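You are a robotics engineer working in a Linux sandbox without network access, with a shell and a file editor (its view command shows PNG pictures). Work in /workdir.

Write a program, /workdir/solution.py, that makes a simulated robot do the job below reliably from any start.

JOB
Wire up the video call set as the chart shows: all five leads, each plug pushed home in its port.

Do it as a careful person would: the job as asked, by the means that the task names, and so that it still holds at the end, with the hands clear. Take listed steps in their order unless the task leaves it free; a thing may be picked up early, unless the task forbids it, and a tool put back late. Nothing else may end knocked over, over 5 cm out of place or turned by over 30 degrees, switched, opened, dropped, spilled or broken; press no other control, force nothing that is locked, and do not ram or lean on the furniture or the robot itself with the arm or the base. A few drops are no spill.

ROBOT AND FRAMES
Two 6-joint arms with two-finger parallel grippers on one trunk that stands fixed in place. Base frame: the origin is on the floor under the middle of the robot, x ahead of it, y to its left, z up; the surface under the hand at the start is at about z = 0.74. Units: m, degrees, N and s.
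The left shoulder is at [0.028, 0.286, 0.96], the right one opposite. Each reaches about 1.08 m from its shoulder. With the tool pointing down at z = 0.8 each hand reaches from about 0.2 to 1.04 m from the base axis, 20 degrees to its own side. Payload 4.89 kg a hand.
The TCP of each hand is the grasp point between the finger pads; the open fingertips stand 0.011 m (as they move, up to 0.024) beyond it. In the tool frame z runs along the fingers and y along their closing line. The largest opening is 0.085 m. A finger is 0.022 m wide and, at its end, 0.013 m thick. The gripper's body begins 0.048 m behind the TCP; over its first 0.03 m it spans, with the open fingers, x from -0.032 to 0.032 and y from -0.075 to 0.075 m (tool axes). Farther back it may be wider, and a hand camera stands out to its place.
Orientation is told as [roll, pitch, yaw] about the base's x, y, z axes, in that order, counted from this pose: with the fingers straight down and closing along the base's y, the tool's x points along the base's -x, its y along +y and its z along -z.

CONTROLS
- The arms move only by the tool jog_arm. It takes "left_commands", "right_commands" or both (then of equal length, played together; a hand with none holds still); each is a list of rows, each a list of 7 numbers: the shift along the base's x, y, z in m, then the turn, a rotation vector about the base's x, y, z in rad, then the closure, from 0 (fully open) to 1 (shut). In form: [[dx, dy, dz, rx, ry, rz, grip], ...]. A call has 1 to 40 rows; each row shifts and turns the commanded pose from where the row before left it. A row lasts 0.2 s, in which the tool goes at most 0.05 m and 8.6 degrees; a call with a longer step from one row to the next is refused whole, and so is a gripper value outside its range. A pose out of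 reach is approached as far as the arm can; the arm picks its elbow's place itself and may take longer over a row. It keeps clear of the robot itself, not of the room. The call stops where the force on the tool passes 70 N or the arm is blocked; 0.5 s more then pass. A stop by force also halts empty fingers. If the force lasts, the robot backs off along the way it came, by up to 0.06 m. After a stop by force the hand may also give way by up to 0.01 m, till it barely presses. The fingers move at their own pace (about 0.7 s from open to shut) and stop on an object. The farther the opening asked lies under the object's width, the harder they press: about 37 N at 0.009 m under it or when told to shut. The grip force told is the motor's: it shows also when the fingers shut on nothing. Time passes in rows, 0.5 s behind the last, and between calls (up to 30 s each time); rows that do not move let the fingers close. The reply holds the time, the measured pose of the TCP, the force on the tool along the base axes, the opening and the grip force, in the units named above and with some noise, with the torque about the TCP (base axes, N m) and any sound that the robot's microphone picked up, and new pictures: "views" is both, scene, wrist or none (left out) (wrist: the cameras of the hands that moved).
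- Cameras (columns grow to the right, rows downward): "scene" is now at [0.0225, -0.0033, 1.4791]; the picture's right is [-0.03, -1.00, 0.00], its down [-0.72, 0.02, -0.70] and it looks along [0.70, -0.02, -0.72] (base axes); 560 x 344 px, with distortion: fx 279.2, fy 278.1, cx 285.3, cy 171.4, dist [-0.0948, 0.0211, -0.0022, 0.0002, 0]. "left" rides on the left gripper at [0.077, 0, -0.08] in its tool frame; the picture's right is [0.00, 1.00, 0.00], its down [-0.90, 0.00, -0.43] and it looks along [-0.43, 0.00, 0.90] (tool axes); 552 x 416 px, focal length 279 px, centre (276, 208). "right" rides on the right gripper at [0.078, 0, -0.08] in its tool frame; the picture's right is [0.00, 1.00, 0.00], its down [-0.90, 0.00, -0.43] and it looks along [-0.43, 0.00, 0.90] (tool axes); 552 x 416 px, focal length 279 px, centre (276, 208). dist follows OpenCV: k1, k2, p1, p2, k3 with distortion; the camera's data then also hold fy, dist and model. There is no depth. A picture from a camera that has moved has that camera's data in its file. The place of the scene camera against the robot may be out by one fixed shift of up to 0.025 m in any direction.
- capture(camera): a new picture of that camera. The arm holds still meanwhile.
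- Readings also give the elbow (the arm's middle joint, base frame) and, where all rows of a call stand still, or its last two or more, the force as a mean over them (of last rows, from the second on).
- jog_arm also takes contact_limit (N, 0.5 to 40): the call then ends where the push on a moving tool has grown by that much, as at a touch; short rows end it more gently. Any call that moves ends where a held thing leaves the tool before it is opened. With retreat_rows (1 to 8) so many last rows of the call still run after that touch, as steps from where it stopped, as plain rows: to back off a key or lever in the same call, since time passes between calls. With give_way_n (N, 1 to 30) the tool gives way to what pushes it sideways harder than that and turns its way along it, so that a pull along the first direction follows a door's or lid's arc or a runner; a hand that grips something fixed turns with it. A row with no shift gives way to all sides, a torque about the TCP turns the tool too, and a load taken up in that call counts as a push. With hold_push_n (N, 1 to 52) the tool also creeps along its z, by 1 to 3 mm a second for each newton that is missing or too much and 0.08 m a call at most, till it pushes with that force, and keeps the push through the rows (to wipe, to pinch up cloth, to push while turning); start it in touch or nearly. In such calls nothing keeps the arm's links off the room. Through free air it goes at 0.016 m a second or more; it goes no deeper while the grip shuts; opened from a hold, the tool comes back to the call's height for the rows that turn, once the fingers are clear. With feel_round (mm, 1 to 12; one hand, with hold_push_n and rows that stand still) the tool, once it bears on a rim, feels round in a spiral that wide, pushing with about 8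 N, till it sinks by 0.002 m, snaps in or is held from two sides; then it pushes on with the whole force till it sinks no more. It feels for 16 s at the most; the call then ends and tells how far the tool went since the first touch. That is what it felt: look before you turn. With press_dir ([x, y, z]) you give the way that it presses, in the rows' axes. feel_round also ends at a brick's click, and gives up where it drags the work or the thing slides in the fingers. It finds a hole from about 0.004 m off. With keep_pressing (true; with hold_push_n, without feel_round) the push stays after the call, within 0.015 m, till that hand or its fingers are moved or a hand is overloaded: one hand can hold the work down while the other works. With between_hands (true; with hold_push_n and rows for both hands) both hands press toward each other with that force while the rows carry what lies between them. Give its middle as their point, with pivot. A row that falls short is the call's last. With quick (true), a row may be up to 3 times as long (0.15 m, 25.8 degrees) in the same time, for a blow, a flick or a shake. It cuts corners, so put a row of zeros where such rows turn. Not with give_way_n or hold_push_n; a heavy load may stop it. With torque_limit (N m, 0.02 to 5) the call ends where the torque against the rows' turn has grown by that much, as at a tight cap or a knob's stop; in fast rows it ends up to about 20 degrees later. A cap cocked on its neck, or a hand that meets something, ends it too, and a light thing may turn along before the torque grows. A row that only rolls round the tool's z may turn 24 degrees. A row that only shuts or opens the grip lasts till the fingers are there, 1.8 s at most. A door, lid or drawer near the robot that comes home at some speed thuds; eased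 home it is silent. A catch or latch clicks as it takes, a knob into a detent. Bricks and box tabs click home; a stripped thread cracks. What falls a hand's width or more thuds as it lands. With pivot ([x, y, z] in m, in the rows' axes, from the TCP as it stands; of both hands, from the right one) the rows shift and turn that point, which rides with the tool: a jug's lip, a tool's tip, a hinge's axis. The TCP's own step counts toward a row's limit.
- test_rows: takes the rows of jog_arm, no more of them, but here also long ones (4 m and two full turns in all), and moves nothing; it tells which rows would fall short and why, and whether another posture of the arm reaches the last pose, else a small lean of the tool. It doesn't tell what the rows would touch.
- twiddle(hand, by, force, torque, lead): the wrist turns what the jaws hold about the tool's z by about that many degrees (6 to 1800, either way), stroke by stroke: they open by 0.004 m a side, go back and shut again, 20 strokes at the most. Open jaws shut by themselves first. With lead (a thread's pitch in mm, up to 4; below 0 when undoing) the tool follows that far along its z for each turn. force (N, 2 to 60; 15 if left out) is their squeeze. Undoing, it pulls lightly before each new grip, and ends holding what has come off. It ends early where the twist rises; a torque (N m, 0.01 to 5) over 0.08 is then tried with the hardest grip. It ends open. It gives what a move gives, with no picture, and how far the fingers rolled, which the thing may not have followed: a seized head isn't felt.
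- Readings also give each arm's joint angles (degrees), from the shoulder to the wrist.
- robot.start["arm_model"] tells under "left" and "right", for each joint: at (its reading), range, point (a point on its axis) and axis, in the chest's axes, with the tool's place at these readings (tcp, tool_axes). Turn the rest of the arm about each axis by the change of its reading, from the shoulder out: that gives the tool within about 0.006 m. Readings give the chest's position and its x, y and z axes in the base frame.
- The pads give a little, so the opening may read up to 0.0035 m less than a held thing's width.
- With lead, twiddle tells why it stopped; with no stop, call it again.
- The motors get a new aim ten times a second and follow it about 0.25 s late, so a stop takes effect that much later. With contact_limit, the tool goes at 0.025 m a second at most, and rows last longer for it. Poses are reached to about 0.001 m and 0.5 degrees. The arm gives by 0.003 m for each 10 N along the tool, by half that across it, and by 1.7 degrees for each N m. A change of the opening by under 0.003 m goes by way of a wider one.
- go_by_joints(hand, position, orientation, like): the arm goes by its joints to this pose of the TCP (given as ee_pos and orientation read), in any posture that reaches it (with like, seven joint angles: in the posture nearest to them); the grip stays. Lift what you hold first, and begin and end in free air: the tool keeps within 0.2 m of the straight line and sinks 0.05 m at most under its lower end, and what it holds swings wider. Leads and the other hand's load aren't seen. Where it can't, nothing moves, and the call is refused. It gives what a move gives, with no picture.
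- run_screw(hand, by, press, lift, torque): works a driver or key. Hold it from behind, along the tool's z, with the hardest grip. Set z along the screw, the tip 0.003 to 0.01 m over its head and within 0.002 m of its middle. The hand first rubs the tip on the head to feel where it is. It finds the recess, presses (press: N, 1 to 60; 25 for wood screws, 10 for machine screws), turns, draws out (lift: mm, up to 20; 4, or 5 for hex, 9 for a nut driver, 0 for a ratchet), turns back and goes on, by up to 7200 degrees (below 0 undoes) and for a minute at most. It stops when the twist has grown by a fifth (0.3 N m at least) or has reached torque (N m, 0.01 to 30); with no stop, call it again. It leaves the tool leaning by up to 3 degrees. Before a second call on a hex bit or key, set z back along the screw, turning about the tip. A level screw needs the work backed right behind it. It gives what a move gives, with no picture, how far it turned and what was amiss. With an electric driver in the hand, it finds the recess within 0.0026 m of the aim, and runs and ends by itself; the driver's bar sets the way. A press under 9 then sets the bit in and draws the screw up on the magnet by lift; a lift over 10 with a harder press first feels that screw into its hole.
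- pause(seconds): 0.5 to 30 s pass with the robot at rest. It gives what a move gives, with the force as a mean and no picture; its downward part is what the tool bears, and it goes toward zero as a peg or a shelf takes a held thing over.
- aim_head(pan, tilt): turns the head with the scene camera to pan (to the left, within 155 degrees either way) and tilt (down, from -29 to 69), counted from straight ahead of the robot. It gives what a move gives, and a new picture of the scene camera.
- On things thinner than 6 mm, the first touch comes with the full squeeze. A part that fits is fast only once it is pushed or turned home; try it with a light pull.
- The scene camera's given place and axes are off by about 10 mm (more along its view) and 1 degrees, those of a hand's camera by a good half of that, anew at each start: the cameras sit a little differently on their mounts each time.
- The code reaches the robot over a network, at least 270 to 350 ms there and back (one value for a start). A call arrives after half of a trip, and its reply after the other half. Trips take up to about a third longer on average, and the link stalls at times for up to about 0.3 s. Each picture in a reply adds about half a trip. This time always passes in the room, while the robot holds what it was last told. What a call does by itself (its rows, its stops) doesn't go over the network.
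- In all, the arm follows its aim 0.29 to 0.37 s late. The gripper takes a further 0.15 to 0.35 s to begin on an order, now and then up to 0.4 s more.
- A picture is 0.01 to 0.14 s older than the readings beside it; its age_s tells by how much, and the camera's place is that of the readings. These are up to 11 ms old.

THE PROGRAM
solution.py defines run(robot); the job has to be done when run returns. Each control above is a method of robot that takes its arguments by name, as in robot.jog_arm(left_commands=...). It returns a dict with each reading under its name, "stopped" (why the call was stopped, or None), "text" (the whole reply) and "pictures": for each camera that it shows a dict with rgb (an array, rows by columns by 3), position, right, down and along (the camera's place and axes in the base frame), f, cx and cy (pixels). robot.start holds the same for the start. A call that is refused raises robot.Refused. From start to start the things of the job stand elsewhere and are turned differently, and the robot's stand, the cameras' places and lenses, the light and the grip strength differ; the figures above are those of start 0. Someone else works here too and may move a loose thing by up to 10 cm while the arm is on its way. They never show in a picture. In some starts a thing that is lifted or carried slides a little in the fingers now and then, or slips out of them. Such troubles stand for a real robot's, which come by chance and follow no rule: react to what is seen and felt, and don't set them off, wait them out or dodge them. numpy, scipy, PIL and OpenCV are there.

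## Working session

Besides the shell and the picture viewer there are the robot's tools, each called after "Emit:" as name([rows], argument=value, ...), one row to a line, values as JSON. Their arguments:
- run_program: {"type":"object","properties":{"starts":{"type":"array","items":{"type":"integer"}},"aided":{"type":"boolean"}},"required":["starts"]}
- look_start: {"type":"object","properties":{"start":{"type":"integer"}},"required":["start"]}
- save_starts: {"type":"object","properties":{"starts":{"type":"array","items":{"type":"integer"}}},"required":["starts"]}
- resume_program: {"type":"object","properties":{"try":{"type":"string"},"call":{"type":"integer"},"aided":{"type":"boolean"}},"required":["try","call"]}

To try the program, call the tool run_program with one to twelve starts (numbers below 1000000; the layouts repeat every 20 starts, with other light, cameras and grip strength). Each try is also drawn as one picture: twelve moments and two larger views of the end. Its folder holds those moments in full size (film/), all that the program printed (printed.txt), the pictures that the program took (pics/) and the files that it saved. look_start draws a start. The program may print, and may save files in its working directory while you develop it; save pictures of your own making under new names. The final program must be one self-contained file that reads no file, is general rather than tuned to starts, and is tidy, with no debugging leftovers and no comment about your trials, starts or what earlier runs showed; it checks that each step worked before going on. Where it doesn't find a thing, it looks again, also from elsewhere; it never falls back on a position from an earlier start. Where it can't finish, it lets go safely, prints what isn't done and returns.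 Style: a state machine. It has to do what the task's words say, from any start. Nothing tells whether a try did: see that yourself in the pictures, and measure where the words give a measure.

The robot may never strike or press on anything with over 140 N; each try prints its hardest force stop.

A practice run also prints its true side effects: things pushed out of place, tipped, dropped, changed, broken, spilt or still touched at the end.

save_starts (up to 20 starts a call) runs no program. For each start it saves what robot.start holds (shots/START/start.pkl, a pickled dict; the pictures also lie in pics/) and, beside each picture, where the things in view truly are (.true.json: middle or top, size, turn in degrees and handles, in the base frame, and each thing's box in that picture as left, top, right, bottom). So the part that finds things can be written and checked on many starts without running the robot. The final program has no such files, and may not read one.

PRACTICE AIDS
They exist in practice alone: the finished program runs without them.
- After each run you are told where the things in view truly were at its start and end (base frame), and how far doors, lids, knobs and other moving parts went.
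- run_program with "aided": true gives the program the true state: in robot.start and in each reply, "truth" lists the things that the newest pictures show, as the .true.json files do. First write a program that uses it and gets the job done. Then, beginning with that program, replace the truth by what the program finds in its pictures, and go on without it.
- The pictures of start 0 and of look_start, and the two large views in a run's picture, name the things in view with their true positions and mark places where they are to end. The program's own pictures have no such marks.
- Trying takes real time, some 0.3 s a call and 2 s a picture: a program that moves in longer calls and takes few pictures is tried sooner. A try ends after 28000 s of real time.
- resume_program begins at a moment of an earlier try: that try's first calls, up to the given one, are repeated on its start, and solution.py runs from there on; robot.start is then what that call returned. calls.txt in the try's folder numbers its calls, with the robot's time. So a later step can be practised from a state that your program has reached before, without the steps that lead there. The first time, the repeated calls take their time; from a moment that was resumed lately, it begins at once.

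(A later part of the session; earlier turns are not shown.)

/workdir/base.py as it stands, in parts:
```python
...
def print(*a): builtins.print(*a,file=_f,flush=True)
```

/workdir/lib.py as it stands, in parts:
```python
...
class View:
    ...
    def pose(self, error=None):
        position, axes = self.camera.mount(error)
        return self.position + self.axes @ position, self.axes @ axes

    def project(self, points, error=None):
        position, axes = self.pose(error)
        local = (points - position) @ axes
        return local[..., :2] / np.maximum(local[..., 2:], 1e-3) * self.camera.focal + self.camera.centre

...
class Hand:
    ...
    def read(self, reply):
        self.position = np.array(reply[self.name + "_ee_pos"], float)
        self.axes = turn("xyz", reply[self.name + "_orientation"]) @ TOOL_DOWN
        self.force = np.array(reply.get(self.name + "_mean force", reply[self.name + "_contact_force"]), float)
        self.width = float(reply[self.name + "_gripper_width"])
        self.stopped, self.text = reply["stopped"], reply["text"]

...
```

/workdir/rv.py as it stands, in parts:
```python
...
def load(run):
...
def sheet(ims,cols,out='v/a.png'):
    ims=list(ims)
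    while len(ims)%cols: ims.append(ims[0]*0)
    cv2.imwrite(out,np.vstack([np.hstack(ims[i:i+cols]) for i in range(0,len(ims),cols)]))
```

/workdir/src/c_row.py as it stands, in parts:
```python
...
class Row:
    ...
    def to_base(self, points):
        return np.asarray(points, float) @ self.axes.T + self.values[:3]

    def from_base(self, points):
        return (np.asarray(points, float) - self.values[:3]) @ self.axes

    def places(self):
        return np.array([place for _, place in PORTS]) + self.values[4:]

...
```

```bash
cd /workdir && cat src/g_job.py
```

```text
# ---------------------------------------------------------------- the job

MAX_ROUNDS = 60
TRAVEL_HEIGHT = 0.075
PUSH_FORCE = 18.0
HOME_TOLERANCE = 0.0013


class State(Enum):
    SURVEY = auto()
    OVERVIEW = auto()
    INSPECT = auto()
    APPROACH = auto()
    GRASP = auto()
    CARRY = auto()
    INSERT = auto()
    RELEASE = auto()
    SET_DOWN = auto()
    PULL_CLEAR = auto()
    FINAL_CHECK = auto()
    RESEAT = auto()
    FINISH = auto()


class Job:
    """The state machine. Each state has a method of its name, which returns the next state."""

    def __init__(self, robot):
        self.robot = robot
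        self.hands = [Hand(robot, "left", 1), Hand(robot, "right", -1)]
        self.row = None
        self.seated, self.loose, self.overviews = set(), {}, {}
        self.tried, self.pushed_again, self.mistaken, self.rounds = {}, Counter(), [], 0
        # The plug in work: who takes it where and how, what follows the grasp, and how it then sits in the tool frame.
        self.hand = self.port = self.plug = self.grip = self.purpose = self.held = None

    def run(self):
        state = State.SURVEY
        while state is not State.FINISH:
            state = getattr(self, state.name.lower())()
        self.finish()

    # ------------------------------------------------------------ moves and looks

    def travel(self, hand, place, tilt, yaw=0.0):
        """Brings the open, empty hand to a place of the row's frame, high enough over all plugs."""
        self.rise(hand)
        return hand.move(self.row.to_base(place), tool_axes(self.row.yaw + yaw, tilt), FULL_OPENING)

    def rise(self, hand):
        missing = self.row.table + TRAVEL_HEIGHT + fingertip(hand.width) - hand.aim[2]
        if missing > 0.012:
            hand.move(hand.aim + UP * missing, step=0.015)

    def take_hand(self, *places):
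        """The hand for work at these places along the row; the other one makes room for it."""
        hand, other = self.hands if sum(places) > 0 else self.hands[::-1]
        if min(abs(self.row.from_base(other.aim)[1] - y) for y in places) < 0.33:
            self.park(other)
        return hand

    def park(self, hand):
        self.travel(hand, (-0.16, 0.40 * hand.side, 0.24), 0.0)

    def look_down(self, hand, x, y):
        """A picture from straight above a place of the row's frame, or as nearly as the boxes allow."""
        self.travel(hand, (min(x + 0.059, -0.05), y, 0.11), -12.0)
        return hand.look()

    def port_gap(self, index):
        """Looks closely at a port: how far its plug stands out, or None if none is in it."""
        y = self.row.places()[index]
        hand, home = self.take_hand(y), seat(self.row, index)
        for aside in (0.0, 0.02, -0.02):
            self.travel(hand, (-0.06, y + aside, 0.085), -5.0)
            view = hand.look()
            register(view, self.row, index)
            plug = max((fit_plug(home.moved(np.r_[-out, np.zeros(5)]), view, IN_PORT) for out in (0.0, 0.005, 0.010)),
                       key=lambda plug: plug.quality)
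            if plug.quality > 0.4 and plug.fill(view)[0] > 0.5:
                return (home.position - plug.position) @ home.axes[:, 0]
        return None

    def open_ports(self, name):
        return [index for index, (colour, _) in enumerate(PORTS) if colour == name and index not in self.seated]

    def plugs_in(self, views, name):
        seats = [seat(self.row, index) for index in self.seated]
        found = distinct([plug for view in views for plug in find_plugs(view, name, self.row, seats)])
        return [plug for plug in found if not any(
            plug.name == other.name and np.linalg.norm(plug.position - other.position) < 0.012 for other in self.mistaken)]

    def search(self, name, last_seen):
        """The lead's loose plugs; where the overviews miss one, it looks from nearer and from elsewhere."""
        plugs = self.plugs_in(self.overviews.values(), name)
        places = [(x, y) for x in (-0.09, -0.22) for y in (-0.32, -0.19, -0.06, 0.06, 0.19, 0.32)]
        for x, y in sorted(places, key=lambda place: np.hypot(place[0] + 0.1, 2 * (place[1] - last_seen))):
            if len(plugs) >= len(self.open_ports(name)):
                break
            plugs = distinct(plugs + self.plugs_in([self.look_down(self.take_hand(y), x, y)], name))
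        if len(plugs) < len(self.open_ports(name)):
            self.mistaken = []
            self.seated |= {index for index in self.open_ports(name) if self.port_gap(index) is not None}
        return plugs[:len(self.open_ports(name))]

    def clutter(self, plug, cables=np.zeros((0, 3))):
        others = [other for other in self.loose.values() if np.linalg.norm(other.position - plug.position) > 0.008]
        return Clutter(self.row, plug, others, self.seated, cables)

    def failures(self, plug):
        """How often this plug was tried where it lies now."""
        return sum(np.linalg.norm(place - plug.position) < 0.018 for place in self.tried.get(plug.name, []))

    def holds_plug(self):
        return -0.002 < self.hand.width - self.plug.size[1] < 0.0015

    def place_for(self, plug):
        """The tool's pose that puts the held plug where that one is."""
        axes = plug.axes @ self.held.axes.T
        return plug.position - axes @ self.held.position, axes

    def free_place(self, toward=None):
        cables = find_cables(self.overviews[self.hand], self.row, self.plug, (0.002, 0.02))
        return self.clutter(self.plug, cables).free_place(toward) + UP * self.plug.size[2] / 2

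    def give_up(self):
        self.rise(self.hand)
        return State.OVERVIEW

    def let_go(self):
        hand = self.hand
        hand.move(opening=min(hand.width + 2 * RELEASE_GAP, FULL_OPENING), rest=3)
        hand.move(hand.aim - hand.aim_axes[:, 2] * 0.04, step=0.01)
        self.held = None
        return self.give_up()

    # ------------------------------------------------------------ states

    def survey(self):
        """Finds the row of boxes, and measures it and the cameras' mounts from several sides."""
        for x, z in ((0.55, 1.0), (0.48, 1.05), (0.60, 1.05)):
            views = []
            for hand in self.hands:
                hand.move(np.array([x, 0.2 * hand.side, z]), tool_axes(0.0, 22.0), FULL_OPENING)
                views.append(hand.look())
                place_camera(views[-1])
            row, strips = find_row(views)
            if strips < 4.0 or len(adjust(row, views, 0.015)) < 5:
                continue
            self.row = row
            for hand in self.hands:
                for yaw, tilt, (back, y, height) in ((0, 0, (0.11, 0.17, 0.17)), (25, 30, (0.10, 0.14, 0.09)), (0, 15, (0.07, 0.17, 0.06))):
                    self.travel(hand, (-back, y * hand.side, height), tilt, yaw * hand.side)
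                    views.append(hand.look())
                self.park(hand)
            adjust(row, views, 0.004)
            misses = adjust(row, views, 0.002)
            if len(misses) >= 20 and np.median(abs(misses)) < 0.8:
                return State.OVERVIEW
        self.row = None
        return State.FINISH

    def overview(self):
        """Checks that the seated plugs are still in, finds the loose ones and picks the next."""
        self.rounds += 1
        if self.rounds > MAX_ROUNDS:
            return State.FINISH
        for hand in sorted(self.hands, key=lambda hand: hand is not self.hand):
            self.travel(hand, (-0.10, 0.19 * hand.side, 0.235), -5.0)
            self.overviews[hand] = hand.look()
        for index in sorted(self.seated):
            in_view = max(min(seat(self.row, index).fill(view)) for view in self.overviews.values())
            if in_view < 0.3 and self.port_gap(index) is None:
                self.seated.remove(index)
        if len(self.seated) == len(PORTS):
            return State.FINAL_CHECK
        places, loose = self.row.places(), {}
        for name in KINDS:
            ports = self.open_ports(name)
            if ports:
                known = [self.row.from_base(self.loose[index].position)[1] for index in ports if index in self.loose]
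                plugs = self.search(name, np.mean(known or places[ports]))
                loose.update(zip(self.open_ports(name), sorted(plugs, key=lambda plug: -self.row.from_base(plug.position)[1])))
        self.loose = loose
        if not loose:
            self.rounds += 5
            return State.OVERVIEW
        costs = order_costs(self.row, loose, self.seated)
        self.port = min(loose, key=lambda index: costs[index] + 0.3 * self.failures(loose[index])
                        + 0.7 * (not self.clutter(loose[index]).port_grips(index)))
        return State.INSPECT

    def inspect(self):
        """Looks at the plug from above and plans the grip: for the port if there is room, else to bring it into the open."""
        sought = self.loose[self.port]
        x, y, _ = self.row.from_base(sought.position)
        self.hand = self.take_hand(y, self.row.places()[self.port])
        view = self.look_down(self.hand, x, y)
        near = [plug for plug in self.plugs_in([view], sought.name) if np.linalg.norm(plug.position - sought.position) < 0.015]
        self.plug = near[0] if near else fit_plug(sought, view, ON_TABLE)
        if self.plug.quality < 0.35 or self.plug.likeness(view) < 0.6:
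            self.mistaken.append(sought)
            return State.OVERVIEW
        self.loose[self.port] = self.plug
        clutter = self.clutter(self.plug, find_cables(view, self.row, self.plug, (0.002, 0.017, 0.032)))
        to_port, to_shift, on_cable = clutter.port_grips(self.port), clutter.shift_grips(), clutter.cable_grips(view)
        plans = [(State.CARRY, to_port, False), (State.CARRY, to_port, True), (State.SET_DOWN, to_shift, False),
                 (State.PULL_CLEAR, on_cable, False), (State.SET_DOWN, to_shift[::-1], True), (State.PULL_CLEAR, on_cable[3:], True)]
        plans = [plan for plan in plans if plan[1]]
        attempt = self.failures(self.plug)
        self.tried.setdefault(self.plug.name, []).append(self.plug.position)
        if not plans:
            return State.OVERVIEW
        self.purpose, grips, wary = plans[attempt % len(plans)]
        if self.purpose is State.PULL_CLEAR:
            self.grip = grips[0]
            clutter.plan_entry(self.grip, clutter.cables)
        else:
            self.grip = clutter.best(grips, wary)
        return State.APPROACH

    def approach(self):
        """Brings the open fingers to just above their place, pushing cables aside, and checks that the plug has stayed."""
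        hand, grip, plug = self.hand, self.grip, self.plug
        entry, opening = (np.zeros(3), grip.opening) if grip.entry is None else (grip.entry, 0.002)
        hand.move(grip.tcp(TRAVEL_HEIGHT) + entry, grip.axes, opening, rest=3)
        arrived = (hand.is_at(grip.tcp(TRAVEL_HEIGHT) + entry, grip.axes)
                   and hand.move(grip.tcp(grip.hover) + entry, step=0.005, contact_limit=5))
        if arrived and grip.entry is not None:
            arrived = hand.move(grip.tcp(grip.hover), step=0.004, contact_limit=5) and hand.move(opening=grip.opening, rest=3)
        if arrived and self.purpose is not State.PULL_CLEAR:
            view = hand.look()
            seen = fit_plug(plug, view, ON_TABLE)
            along, across, _ = (seen.position - plug.position) @ plug.axes * (seen.quality > 0.6)
            arrived = seen.fill(view)[0] > 0.25 and abs(along) < 0.005 and abs(across) < 0.006
            if arrived and abs(across) > 0.002:
                grip.point = grip.point + across * heading(plug.yaw + 90.0)
                hand.move(grip.tcp(grip.hover), contact_limit=5)
        return State.GRASP if arrived else self.give_up()

    def grasp(self):
        """Lowers and shuts the fingers, checks what they hold, and brings it out from under whatever hangs over it."""
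        hand, grip, plug = self.hand, self.grip, self.plug
        if not hand.move(grip.tcp(), step=0.003, contact_limit=4):
            hand.move(hand.aim + UP * 1.2 * MM)
            if hand.aim[2] > grip.tcp(grip.height - 0.003)[2]:
                return self.give_up()
        hand.move(opening=0.0, rest=4)
        lying = turn("z", grip.yaw + 180.0 * (abs(wrapped(plug.yaw - grip.yaw)) > 90.0))
        middle = np.r_[plug.position[:2], self.row.table + plug.size[2] / 2]
        self.held = Plug(plug.name, (middle - hand.aim) @ hand.aim_axes * [1, 0, 1], hand.aim_axes.T @ lying)
        if hand.width < 0.0015 or hand.width > grip.width + 0.0015:
            return self.let_go()
        if grip.exits:
            hand.move(hand.aim + UP * 0.007, step=0.004)
        for step in grip.exits:
            hand.move(hand.aim + step, step=0.005, contact_limit=4)
        return State.SET_DOWN if self.purpose is State.CARRY and not self.holds_plug() else self.purpose

    def carry(self):
        """Lifts the plug and brings it before its port."""
        hand, ahead = self.hand, heading(self.row.yaw)
        home, axes = self.place_for(seat(self.row, self.port))
        before = home - ahead * self.plug.kind.tip
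        height = home[2] + TRAVEL_HEIGHT - PORT_HEIGHT
        for place, turned in ((np.r_[hand.aim[:2], height], None), (np.r_[(before - 0.025 * ahead)[:2], height], axes),
                              (before - 0.008 * ahead, axes)):
            if not (hand.move(place, turned, step=0.01, contact_limit=4) and self.holds_plug()):
                return State.SET_DOWN
        return State.INSERT

    def is_latched(self, home):
        """Whether the plug has snapped in, or else is all the way in and withstands a light pull."""
        hand, ahead = self.hand, heading(self.row.yaw)
        if (hand.position - home) @ ahead < -0.005:
            return False
        if "snap" in hand.text:
            return True
        for _ in range(14):
            hand.move(hand.aim - ahead * (0.6 * MM + 0.15 * MM * max(-hand.force @ ahead, 0.0)), rest=3)
            if hand.force @ ahead > 3.5:
                hand.move(hand.aim + ahead * 0.002)
                return True
            if (hand.position - home) @ ahead < -0.007:
                break
        return False

    def insert(self):
        """Pushes the plug home; if its tip meets the box's front instead, feels round for the port."""
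        hand, ahead = self.hand, heading(self.row.yaw)
        home, _ = self.place_for(seat(self.row, self.port))
        hand.move(home + ahead * 0.008, step=0.002, rest=0, contact_limit=PUSH_FORCE)
        if self.is_latched(home):
            return State.RELEASE
        if self.holds_plug():
            hand.move(hand.aim - ahead * 0.002)
            hand.move(rest=2, feel_round=5, hold_push_n=PUSH_FORCE, press_dir=ahead.tolist())
            if self.is_latched(home):
                return State.RELEASE
        hand.move(home - ahead * (self.plug.kind.tip + 0.025), step=0.004, contact_limit=12)
        return State.SET_DOWN

    def release(self):
        self.seated.add(self.port)
        self.loose.pop(self.port, None)
        return self.let_go()

    def set_down(self):
        """Lays the plug on a free spot, heading for the boxes as nearly as the wrist allows, to be gripped anew."""
        hand, row = self.hand, self.row
        if hand.width < 0.002:
            return self.let_go()
        reversal = 0.0 if self.held.axes[0, 0] < 0 else np.copysign(180.0 - MAX_YAW, self.plug.yaw)
        place, axes = self.place_for(Plug(self.plug.name, self.free_place(), turn("z", row.yaw + reversal)))
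        above = np.r_[place[:2], place[2] + 0.06]
        hand.move(np.r_[hand.aim[:2], above[2]], step=0.01, contact_limit=5)
        hand.move(above, axes, step=0.01, contact_limit=5)
        if not hand.move(np.r_[hand.aim[:2], place[2]], step=0.005, contact_limit=5):
            hand.move(hand.aim + UP * 1.5 * MM)
        return self.let_go()

    def pull_clear(self):
        """Draws a hemmed-in plug into the open by its cable."""
        hand = self.hand
        way = (self.free_place((self.grip.point - self.plug.position) * [1, 1, 0]) - self.plug.position) * [1, 1, 0]
        hand.move(hand.aim + UP * 0.005, step=0.0025)
        start = hand.aim
        if hand.move(start + 0.3 * way, step=0.001, contact_limit=2.5):
            hand.move(start + way, step=0.0025, contact_limit=2.5)
        return self.let_go()

    def final_check(self):
        """Looks closely at every port."""
        for index in range(len(PORTS)):
            gap = self.port_gap(index)
            if gap is None:
                self.seated.remove(index)
                return State.OVERVIEW
            if gap > HOME_TOLERANCE and self.pushed_again[index] < 2:
                self.port, self.plug = index, seat(self.row, index).moved(np.r_[-gap, np.zeros(5)])
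                return State.RESEAT
        return State.FINISH

    def reseat(self):
        """Grips a plug that stands out of its port, to push it home again."""
        self.pushed_again[self.port] += 1
        self.seated.remove(self.port)
        hand = self.hand = self.take_hand(self.row.places()[self.port])
        plug = self.plug
        grip = Grip(self.row, plug.points(-0.003 * AHEAD), plug.yaw, 15.0, *plug.size[1:])
        place = grip.tcp(PORT_HEIGHT - plug.size[2] / 2)
        hand.move(place - grip.axes[:, 2] * 0.05, grip.axes, grip.opening, rest=3)
        if not hand.move(place, step=0.004, contact_limit=4):
            return self.let_go()
        hand.move(opening=0.0, rest=4)
        self.held = Plug(plug.name, (plug.position - hand.aim) @ hand.aim_axes * [1, 0, 1], hand.aim_axes.T @ plug.axes)
        return State.INSERT if self.holds_plug() else self.let_go()

    def finish(self):
        if self.row is None:
            print("Not done: the row of boxes was not found, so no lead is plugged in.")
            return
        for hand in self.hands:
            self.park(hand)
        missing = [f"the {name} plug of port {index + 1}" for index, (name, _) in enumerate(PORTS) if index not in self.seated]
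        print("Not done (ports counted from the left): " + ", ".join(missing) if missing else "All five leads are plugged in.")


def run(robot):
    Job(robot).run()
```

```bash
cd /workdir && cat dbg.py sum.py shot.py rv.py ed.py build.sh
```

```text
# ---- debug wrapper
import pickle as _pickle, time as _time, traceback as _tb, re as _re
np.set_printoptions(precision=1, suppress=True, linewidth=200)
_dbg = open("dbg.txt", "w"); _views = open("views.pkl", "wb")
def say(*a):
    print(_re.sub(r"\[ +", "[", _re.sub(r"(?<=\S) +", " ", " ".join(map(str, a)))), file=_dbg, flush=True)
class _Spy:
    def __init__(s, robot):
        s._r = robot; s.start = robot.start; s.Refused = robot.Refused; s.f = open("log.pkl", "wb"); s.n = 0
        s._save("start", {}, robot.start); s.last = robot.start; s.truth = robot.start.get("truth")
    def _save(s, name, kw, rep):
        rep = dict(rep)
        if "pictures" in rep:
            rep["pictures"] = {k: dict(p, rgb=cv2.imencode(".png", p["rgb"])[1]) for k, p in rep["pictures"].items()}
        _pickle.dump((name, kw, rep), s.f); s.f.flush()
    def __getattr__(s, name):
        def call(**kw):
            rep = getattr(s._r, name)(**kw); s.n += 1; s._save(name, kw, rep); s.last = rep
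            if rep.get("truth"): s.truth = rep["truth"]
            if name == "jog_arm":
                h = "left" if "left_commands" in kw else "right"
                extra = [l for l in rep["text"].split("\n") if not l.startswith(("left", "right", "chest", "t:", "head"))]
                extra = [e[:90] for e in extra if e.strip()]
                if rep["stopped"] or extra:
                    J = JOB[0]; p = J.row.from_base(rep[h + "_ee_pos"]) * 1e3 if J.row else ""
                    say("     #%d" % s.n, p, "F", np.round(rep[h + "_contact_force"], 1), "w%.1f" % (rep[h + "_gripper_width"] * 1e3), *extra)
            return rep
        return call
JOB = [None]
def _pl(J, p):
    return "%s%s y%.0f q%.2f" % (p.name[0], np.round(J.row.from_base(p.position)[:2] * 1e3).astype(int), wrapped(p.yaw - J.row.yaw), p.quality)
def _wrap_state(name):
    f = getattr(Job, name)
    def g(J):
        JOB[0] = J; n0 = SPY.n; t0 = _time.process_time(); r = f(J); x = []
        if name == "survey" and J.row: x = [J.row.values[:4] * [1e3, 1e3, 1e3, 1]]
        if name == "overview": x = ["seated", "".join(map(str, sorted(J.seated))), "|", "; ".join("%d %s" % (i, _pl(J, p)) for i, p in sorted(J.loose.items()))]
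        if name == "inspect":
            x = ["port", J.port, J.hand.name[0], _pl(J, J.plug), "try", J.failures(J.plug)]
            if r is State.APPROACH:
                G = J.grip; x += [J.purpose.name, "tilt %.0f" % G.tilt, "yaw %.0f" % G.yaw, "shift %.0f" % ((G.point - J.plug.position) @ J.plug.axes[:, 0] * 1e3), "clr %.1f" % (G.clearance * 1e3), *([] if G.entry is None else ["entry", G.entry[:2] * 1e3]), *(["back"] if len(G.exits) > (G.entry is not None) else [])]
        if name in ("grasp", "carry"): x = ["w%.1f" % (J.hand.width * 1e3), "g%.0f" % SPY.last.get(J.hand.name + "_finger_force", 0)]
        if name == "insert": x = ["at", (J.hand.position - J.place_for(seat(J.row, J.port))[0]) * 1e3]
        say("%s #%d-%d -> %s" % (name, n0 + 1, SPY.n, r.name if r else ""), *x, "(cpu %.1f)" % (_time.process_time() - t0) if _time.process_time() - t0 > 5 else "")
        return r
    setattr(Job, name, g)
for _s in State: _wrap_state(_s.name.lower())
_look = Hand.look
def _look2(h):
    v = _look(h); J = JOB[0]; c = h.camera
    _pickle.dump(dict(n=SPY.n, hand=h.name, position=v.position, axes=v.axes, opening=v.opening, camera=dict(c.__dict__), row=J.row.values.copy() if J.row else None,
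                      seated=set(J.seated), loose={i: (p.name, p.position, p.axes) for i, p in J.loose.items()}, port=J.port), _views); _views.flush()
    return v
Hand.look = _look2
_gap = Job.port_gap
def _gap2(J, i):
    n0 = SPY.n; r = _gap(J, i); say("   gap", i, "#%d-%d" % (n0 + 1, SPY.n), None if r is None else "%.1f" % (r * 1e3)); return r
Job.port_gap = _gap2
_run = run
def run(robot):
    global SPY
    SPY = _Spy(robot)
    try:
        _run(SPY)
    except Exception:
        say(_tb.format_exc()); print(_tb.format_exc()[-600:])
# sum.py run[_startN] [-v]: one line per episode; plain successes are folded
import re,sys,glob
verbose='-v' in sys.argv
for d in sorted(glob.glob(f'runs/{sys.argv[1]}*' if '_' not in sys.argv[1] else f'runs/{sys.argv[1]}'),key=lambda d:int(d.split('start')[1])):
    t=open(d+'/dbg.txt').read()
    t=t.replace('the force on the tool changed by as much as was asked','LIM').replace('the held thing left the tool','LEFT').replace('stopped in row','r')
    t=re.sub(r' \((left|right) hand\):','',t); t=re.sub(r'(LIM|LEFT);.*','\\1',t)
    print('==',d[5:],re.search(r'survey \S+ -> \S+ ?(.*)',t)[1][:40])
    eps=re.split(r'(?m)^(?=inspect )',t); ok=[]
    def flush():
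        if ok: print('  ok:',' '.join(ok)); ok.clear()
    for e in eps:
        L=e.strip().split('\n'); m=re.match(r'inspect #(\d+)-\d+ -> (\w+) port (\d) (\w) (.*)',L[0])
        gaps=re.findall(r'gap (\d) #\S+ (\S+)',e); extra=[]
        if m:
            states=[l.split()[0] for l in L if not l.startswith(' ')]
            ev=[l for l in L if l.startswith('     #')]
            if states[:6]==['inspect','approach','grasp','carry','insert','release'] and len(ev)<=2 and not verbose:
                ok.append(m[3]+('s' if 'clr 4.5' in m[5] else '')+('e' if 'entry' in m[5] and 'entry [0. 0.]' not in m[5] else '')+('b' if 'back' in m[5] else '')+('f' if 'first touch' in e else '')+('' if 'snap' in e else 'N'))
                rest=L[[i for i,l in enumerate(L) if l.startswith('release')][0]+1:]
            else:
                flush(); print(f'  #{m[1]} p{m[3]}',m[5].replace('clr 1.0','')); rest=L[1:]
        else: rest=L[1:]
        out=[]
        for l in rest:
            mo=re.match(r'overview #(\d+)-(\d+) -> (\w+) seated (\d*)',l)
            if mo:
                if int(mo[2])-int(mo[1])>5: out.append(f'overview #{mo[1]}-{mo[2]} seated {mo[4]}')
            elif l.startswith('   gap'): pass
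            elif l.startswith(('finish','release')) or re.match('approach .* GRASP',l): pass
            else: out.append(re.sub(r'(\d)\.\d(?=[^w]*\] F)','\\1',l.strip())[:120].replace(' -> OVERVIEW','').replace(' -> ','>'))
        if gaps:
            odd=[(a,b) for a,b in gaps if b=='None' or abs(float(b))>0.9]; out.append(f'{len(gaps)} gaps '+' '.join(f'{a}:{b}' for a,b in odd))
        if out: flush(); print('     ',' | '.join(out))
    flush()
# shot.py run cols scale crop(x0,y0,x1,y1|-) calls...   pictures of those calls, upright
import sys,cv2,numpy as np,rl
a=sys.argv; logs={}; cols=int(a[2]); s=float(a[3]); ims=[]
for k in a[5:]:
    run=a[1]
    if ":" in k: run=a[1]+"_start"+k.split(":")[0]; k=k.split(":")[1]
    if run not in logs: logs[run]=rl.load("runs/"+run)
    log=logs[run]; k=int(k)
    while not log[k][2].get('pictures'): k+=1
    for c,p in log[k][2]['pictures'].items():
        im=p['rgb'][...,::-1]
        if c!='scene': im=im[::-1,::-1]
        if a[4]!='-': x0,y0,x1,y1=map(int,a[4].split(',')); im=im[y0:y1,x0:x1]
        im=cv2.resize((255*(im/255.)**0.75).astype(np.uint8),None,fx=s,fy=s,interpolation=cv2.INTER_CUBIC)
        cv2.putText(im,f"{run[4:]} {k} {c[0]}",(5,18),0,0.6,(0,255,255),1); ims.append(im)
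while len(ims)%cols: ims.append(ims[0]*0)
cv2.imwrite('v/a.png',np.vstack([np.hstack(ims[i:i+cols]) for i in range(0,len(ims),cols)]))
# rebuilds the views of a run
import pickle,rl,lib,numpy as np,cv2
from lib import *
np.set_printoptions(precision=1,suppress=True,linewidth=200)
def load(run):
    d='runs/'+run; raw=[]; f=open(d+'/log.pkl','rb')
    while True:
        try: raw.append(pickle.load(f))
        except EOFError: break
    recs={}; f=open(d+'/views.pkl','rb')
    while True:
        try: r=pickle.load(f); recs[r['n']]=r
        except EOFError: break
    def get(n):
        while n not in recs: n+=1
        r=recs[n]; c=Camera.__new__(Camera); c.__dict__.update(r['camera'])
        v=View(c,cv2.imdecode(raw[n][2]['pictures'][r['hand']]['rgb'],1),r['position'],r['axes'],r['opening'])
        row=Row(0,0,0)
        if r['row'] is not None: row.values=r['row']
        v.row=row; v.rec=r; v.n=n; v.truth=raw[n][2].get('truth'); v.loose={i:Plug(*p) for i,p in r['loose'].items()}
        return v
    get.raw=raw; get.recs=recs
    return get
def tile(v,plugs,centre,r=45,z=4,img=None,label='',pts=None):
    c=np.round(centre).astype(int)
    im=(255*np.clip(v.rgb/230,0,1)**0.75).astype(np.uint8)[...,::-1] if img is None else np.repeat(np.clip(img*255,0,255).astype(np.uint8)[...,None],3,2)
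    im=cv2.copyMakeBorder(np.ascontiguousarray(im),400,400,400,400,0)[c[1]-r+400:c[1]+r+400,c[0]-r+400:c[0]+r+400]
    im=cv2.resize(im,None,fx=z,fy=z,interpolation=cv2.INTER_CUBIC)
    f=lambda p:tuple(np.round((p-c+r+0.5)*z-0.5).astype(int).tolist())
    for p,col in zip(plugs,[(255,255,0),(255,0,255),(0,255,255)]*9):
        for q in p.outline(v)[1]: cv2.circle(im,f(q),1,col,-1)
    if pts is not None:
        for q in pts: cv2.circle(im,f(q),1,(0,0,0),-1)
    im=np.ascontiguousarray(im[::-1,::-1]); cv2.putText(im,label,(3,14),0,0.5,(255,255,255),1)
    return im
def sheet(ims,cols,out='v/a.png'):
    ims=list(ims)
    while len(ims)%cols: ims.append(ims[0]*0)
    cv2.imwrite(out,np.vstack([np.hstack(ims[i:i+cols]) for i in range(0,len(ims),cols)]))
class F:
    def __init__(s,name): s.p='/workdir/src/'+name; s.t=open(s.p).read()
    def rep(s,a,b):
        assert s.t.count(a)==1,(s.t.count(a),a); s.t=s.t.replace(a,b); return s
    def between(s,a,b,new):
        assert s.t.count(a)==1,(s.t.count(a),a); i=s.t.index(a); j=s.t.index(b,i+len(a)) if b else len(s.t); s.t=s.t[:i]+new+s.t[j:]; return s
    def save(s): open(s.p,'w').write(s.t)
#!/bin/sh
cd /workdir; cat src/*.py > lib.py; cat lib.py dbg.py > solution.py
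```

```bash
cd /workdir && python3 - <<'E'
t=open('dbg.py').read()
t=t.replace('("left", "right", "chest", "t:", "head")','("left", "right", "chest", "t:", "head", "stops so far")')
open('dbg.py','w').write(t)
t=open('sum.py').read()
t=t.replace("    t=t.replace('the force on","    t=re.sub(r'(?m)^     #\\d+ \\[[^\\n]* w[\\d.]+ stops so far[^\\n]*\\n','',t); t=re.sub(r' stops so far[^\\n]*','',t)\n    t=t.replace('the force on")
open('sum.py','w').write(t)
E
grep -m3 "stops so far" runs/016_start6/dbg.txt | cut -c1-250; python3 sum.py 016 | wc
```

```text
     #27 [-54.1 307.9 125.8] F [-0.1 -0.4 -0.9] w85.3 stops so far: 1, the hardest at 70 N stopped in row 7 (left hand): the force on the tool passed its limit at 70 N (the readings
     #29 [-100.2 328.4 101.9] F [-0.2 -0.4 0. ] w27.5 stops so far: 1, the hardest at 70 N
     #30 [-100.7 329.5 37.7] F [0.1 -0.6 0.3] w27.5 stops so far: 1, the hardest at 70 N
    129    1407    7675
```

View /workdir/start0/pics/000_scene.png

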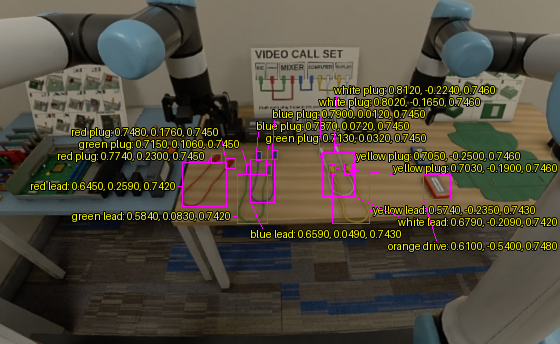

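```bash
cd /workdir && python3 - <<'E'
t=open('sum.py').read()
t=t.replace("""t=re.sub(r'(?m)^     #\\d+ \\[[^\\n]* w[\\d.]+ stops so far[^\\n]*\\n','',t); t=re.sub(r' stops so far[^\\n]*','',t)""","""t=re.sub(r' stops so far: \\d+, the hardest at \\d+ N','',t); t=re.sub(r'(?m)^     #\\d+ \\[[^\\n]* w[\\d.]+\\n','',t)""")
open('sum.py','w').write(t)
E
python3 sum.py 016 | wc; ls runs/016_start6 runs/016_start6/film; python3 shot.py 016 2 1.2 - 6:4 6:6 6:8 6:10 6:28 6:45
```

```text
    132    1520    8179
runs/016_start6:
calls.txt
dbg.txt
film
film.png
log.pkl
pics
printed.txt
solution.py
views.pkl

runs/016_start6/film:
00_0s.png
01_27s.png
02_84s.png
03_110s.png
04_145s.png
05_192s.png
06_271s.png
07_341s.png
08_423s.png
09_526s.png
10_725s.png
11_826s.png
```

View /workdir/v/a.png

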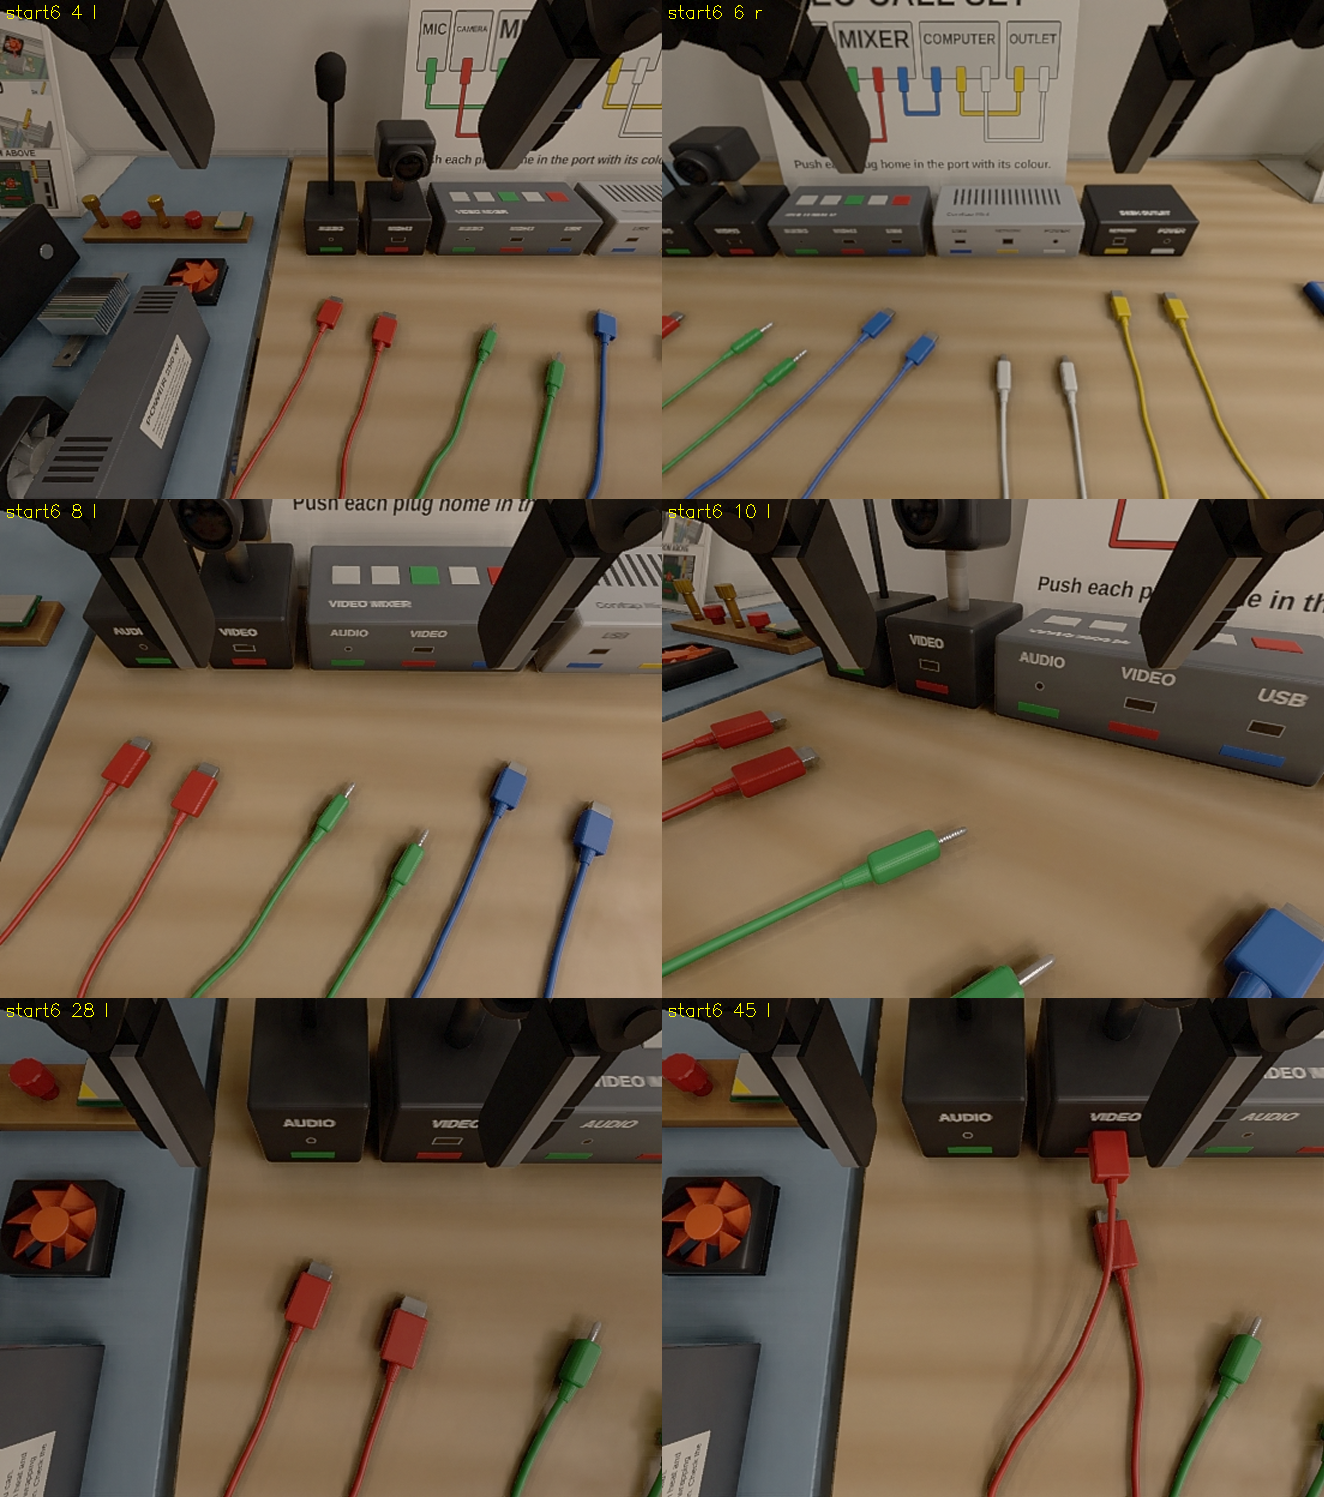

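```bash
cd /workdir && cat > t_mic.py <<'E'
from rv import *
ims=[]
for s in (4,5,6,7,8,9,10,11):
    get=load('016_start%d'%s); v=get(4); late=get(60); v.camera=late.camera if late.rec['hand']=='left' else [get(n) for n in sorted(get.recs) if n>40 and get.recs[n]['hand']=='left'][0].camera
    row=late.row
    p=row.from_base(v.pose()[0])
    # dark blob search: top of the mic
    g=v.rgb.mean(2)
    pts=row.to_base([[0.035,row.places()[0],z] for z in (0.06,0.1,0.15,0.2,0.25)]+[[0.0,row.places()[0],z] for z in (0.15,0.2,0.25)])
    px=v.project(pts)
    im=(255*np.clip(v.rgb/230,0,1)**0.75).astype(np.uint8)[...,::-1].copy()
    for q,c in zip(px,[(0,255,255)]*5+[(255,0,255)]*3): cv2.circle(im,tuple(np.round(q).astype(int).tolist()),2,c,-1)
    print(s,p*1e3)
    ims.append(cv2.resize(np.ascontiguousarray(im[::-1,::-1][:260,60:400]),None,fx=1.2,fy=1.2))
sheet(ims,4)
E
python3 t_mic.py; ls shots | head -30; python3 -c "
import json;d=json.load(open('shots/0/pics/000_scene.true.json')) ;print(d if not isinstance(d,list) else [ (x.get('name'),x.get('size')) for x in d])" 2>&1 | cut -c1-1500
```

```text
4 [-319.5  218.3  298.5]
5 [-406.   167.8  296.3]
6 [-310.9  322.6  296.8]
7 [-375.3  170.2  316.3]
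8 [-351.2  268.7  291.6]
9 [-359.6  215.7  292. ]
10 [-360.8  314.7  297.2]
11 [-217.8  316.4  306.4]
0
1
10
11
12
13
14
15
16
17
18
19
2
3
4
5
6
7
8
9
{'time_s': 0.0, 'things': [{'name': 'green lead', 'centre': [0.584, 0.083, 0.742], 'corners': [[0.501, 0.067, 0.742], [0.69, 0.038, 0.746], [0.691, 0.107, 0.745], [0.515, 0.122, 0.742]], 'top_z': 0.746, 'box': [237, 174, 267, 223]}, {'name': 'green plug', 'centre': [0.715, 0.106, 0.745], 'size': [0.011, 0.011, 0.052], 'yaw': -93.0, 'tilt': 90, 'foot_top_z': [0.74, 0.751], 'box': [246, 164, 250, 174]}, {'name': 'green plug', 'centre': [0.713, 0.032, 0.745], 'size': [0.011, 0.011, 0.052], 'yaw': -103.0, 'tilt': 90, 'foot_top_z': [0.74, 0.751], 'box': [266, 164, 271, 175]}, {'name': 'red lead', 'centre': [0.645, 0.259, 0.742], 'corners': [[0.561, 0.269, 0.742], [0.727, 0.186, 0.745], [0.754, 0.24, 0.745], [0.587, 0.316, 0.742]], 'top_z': 0.745, 'box': [182, 162, 226, 206]}, {'name': 'red plug', 'centre': [0.774, 0.23, 0.745], 'size': [0.02, 0.011, 0.049], 'yaw': -116.0, 'tilt': 90, 'foot_top_z': [0.74, 0.751], 'box': [211, 153, 221, 163]}, {'name': 'red plug', 'centre': [0.748, 0.176, 0.745], 'size': [0.02, 0.011, 0.049], 'yaw': -116.0, 'tilt': 90, 'foot_top_z': [0.74, 0.751], 'box': [225, 158, 235, 168]}, {'name': 'blue lead', 'centre': [0.659, 0.049, 0.743], 'corners': [[0.574, 0.034, 0.746], [0.768, 0.014, 0.745], [0.765, 0.071, 0.745], [0.58, 0.082, 0.744]], 'top_z': 0.746, 'box': [250, 159, 274, 202]}, {'name': 'blue plug', 'centre': [0.787, 0.072, 0.745], 'size': [0.017, 0.01, 0.047], 'yaw': -89.0, 'tilt': 90, 'foot_top_z': [0.74, 0.749], 'box': [256, 151, 261, 160]}, {'na
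```

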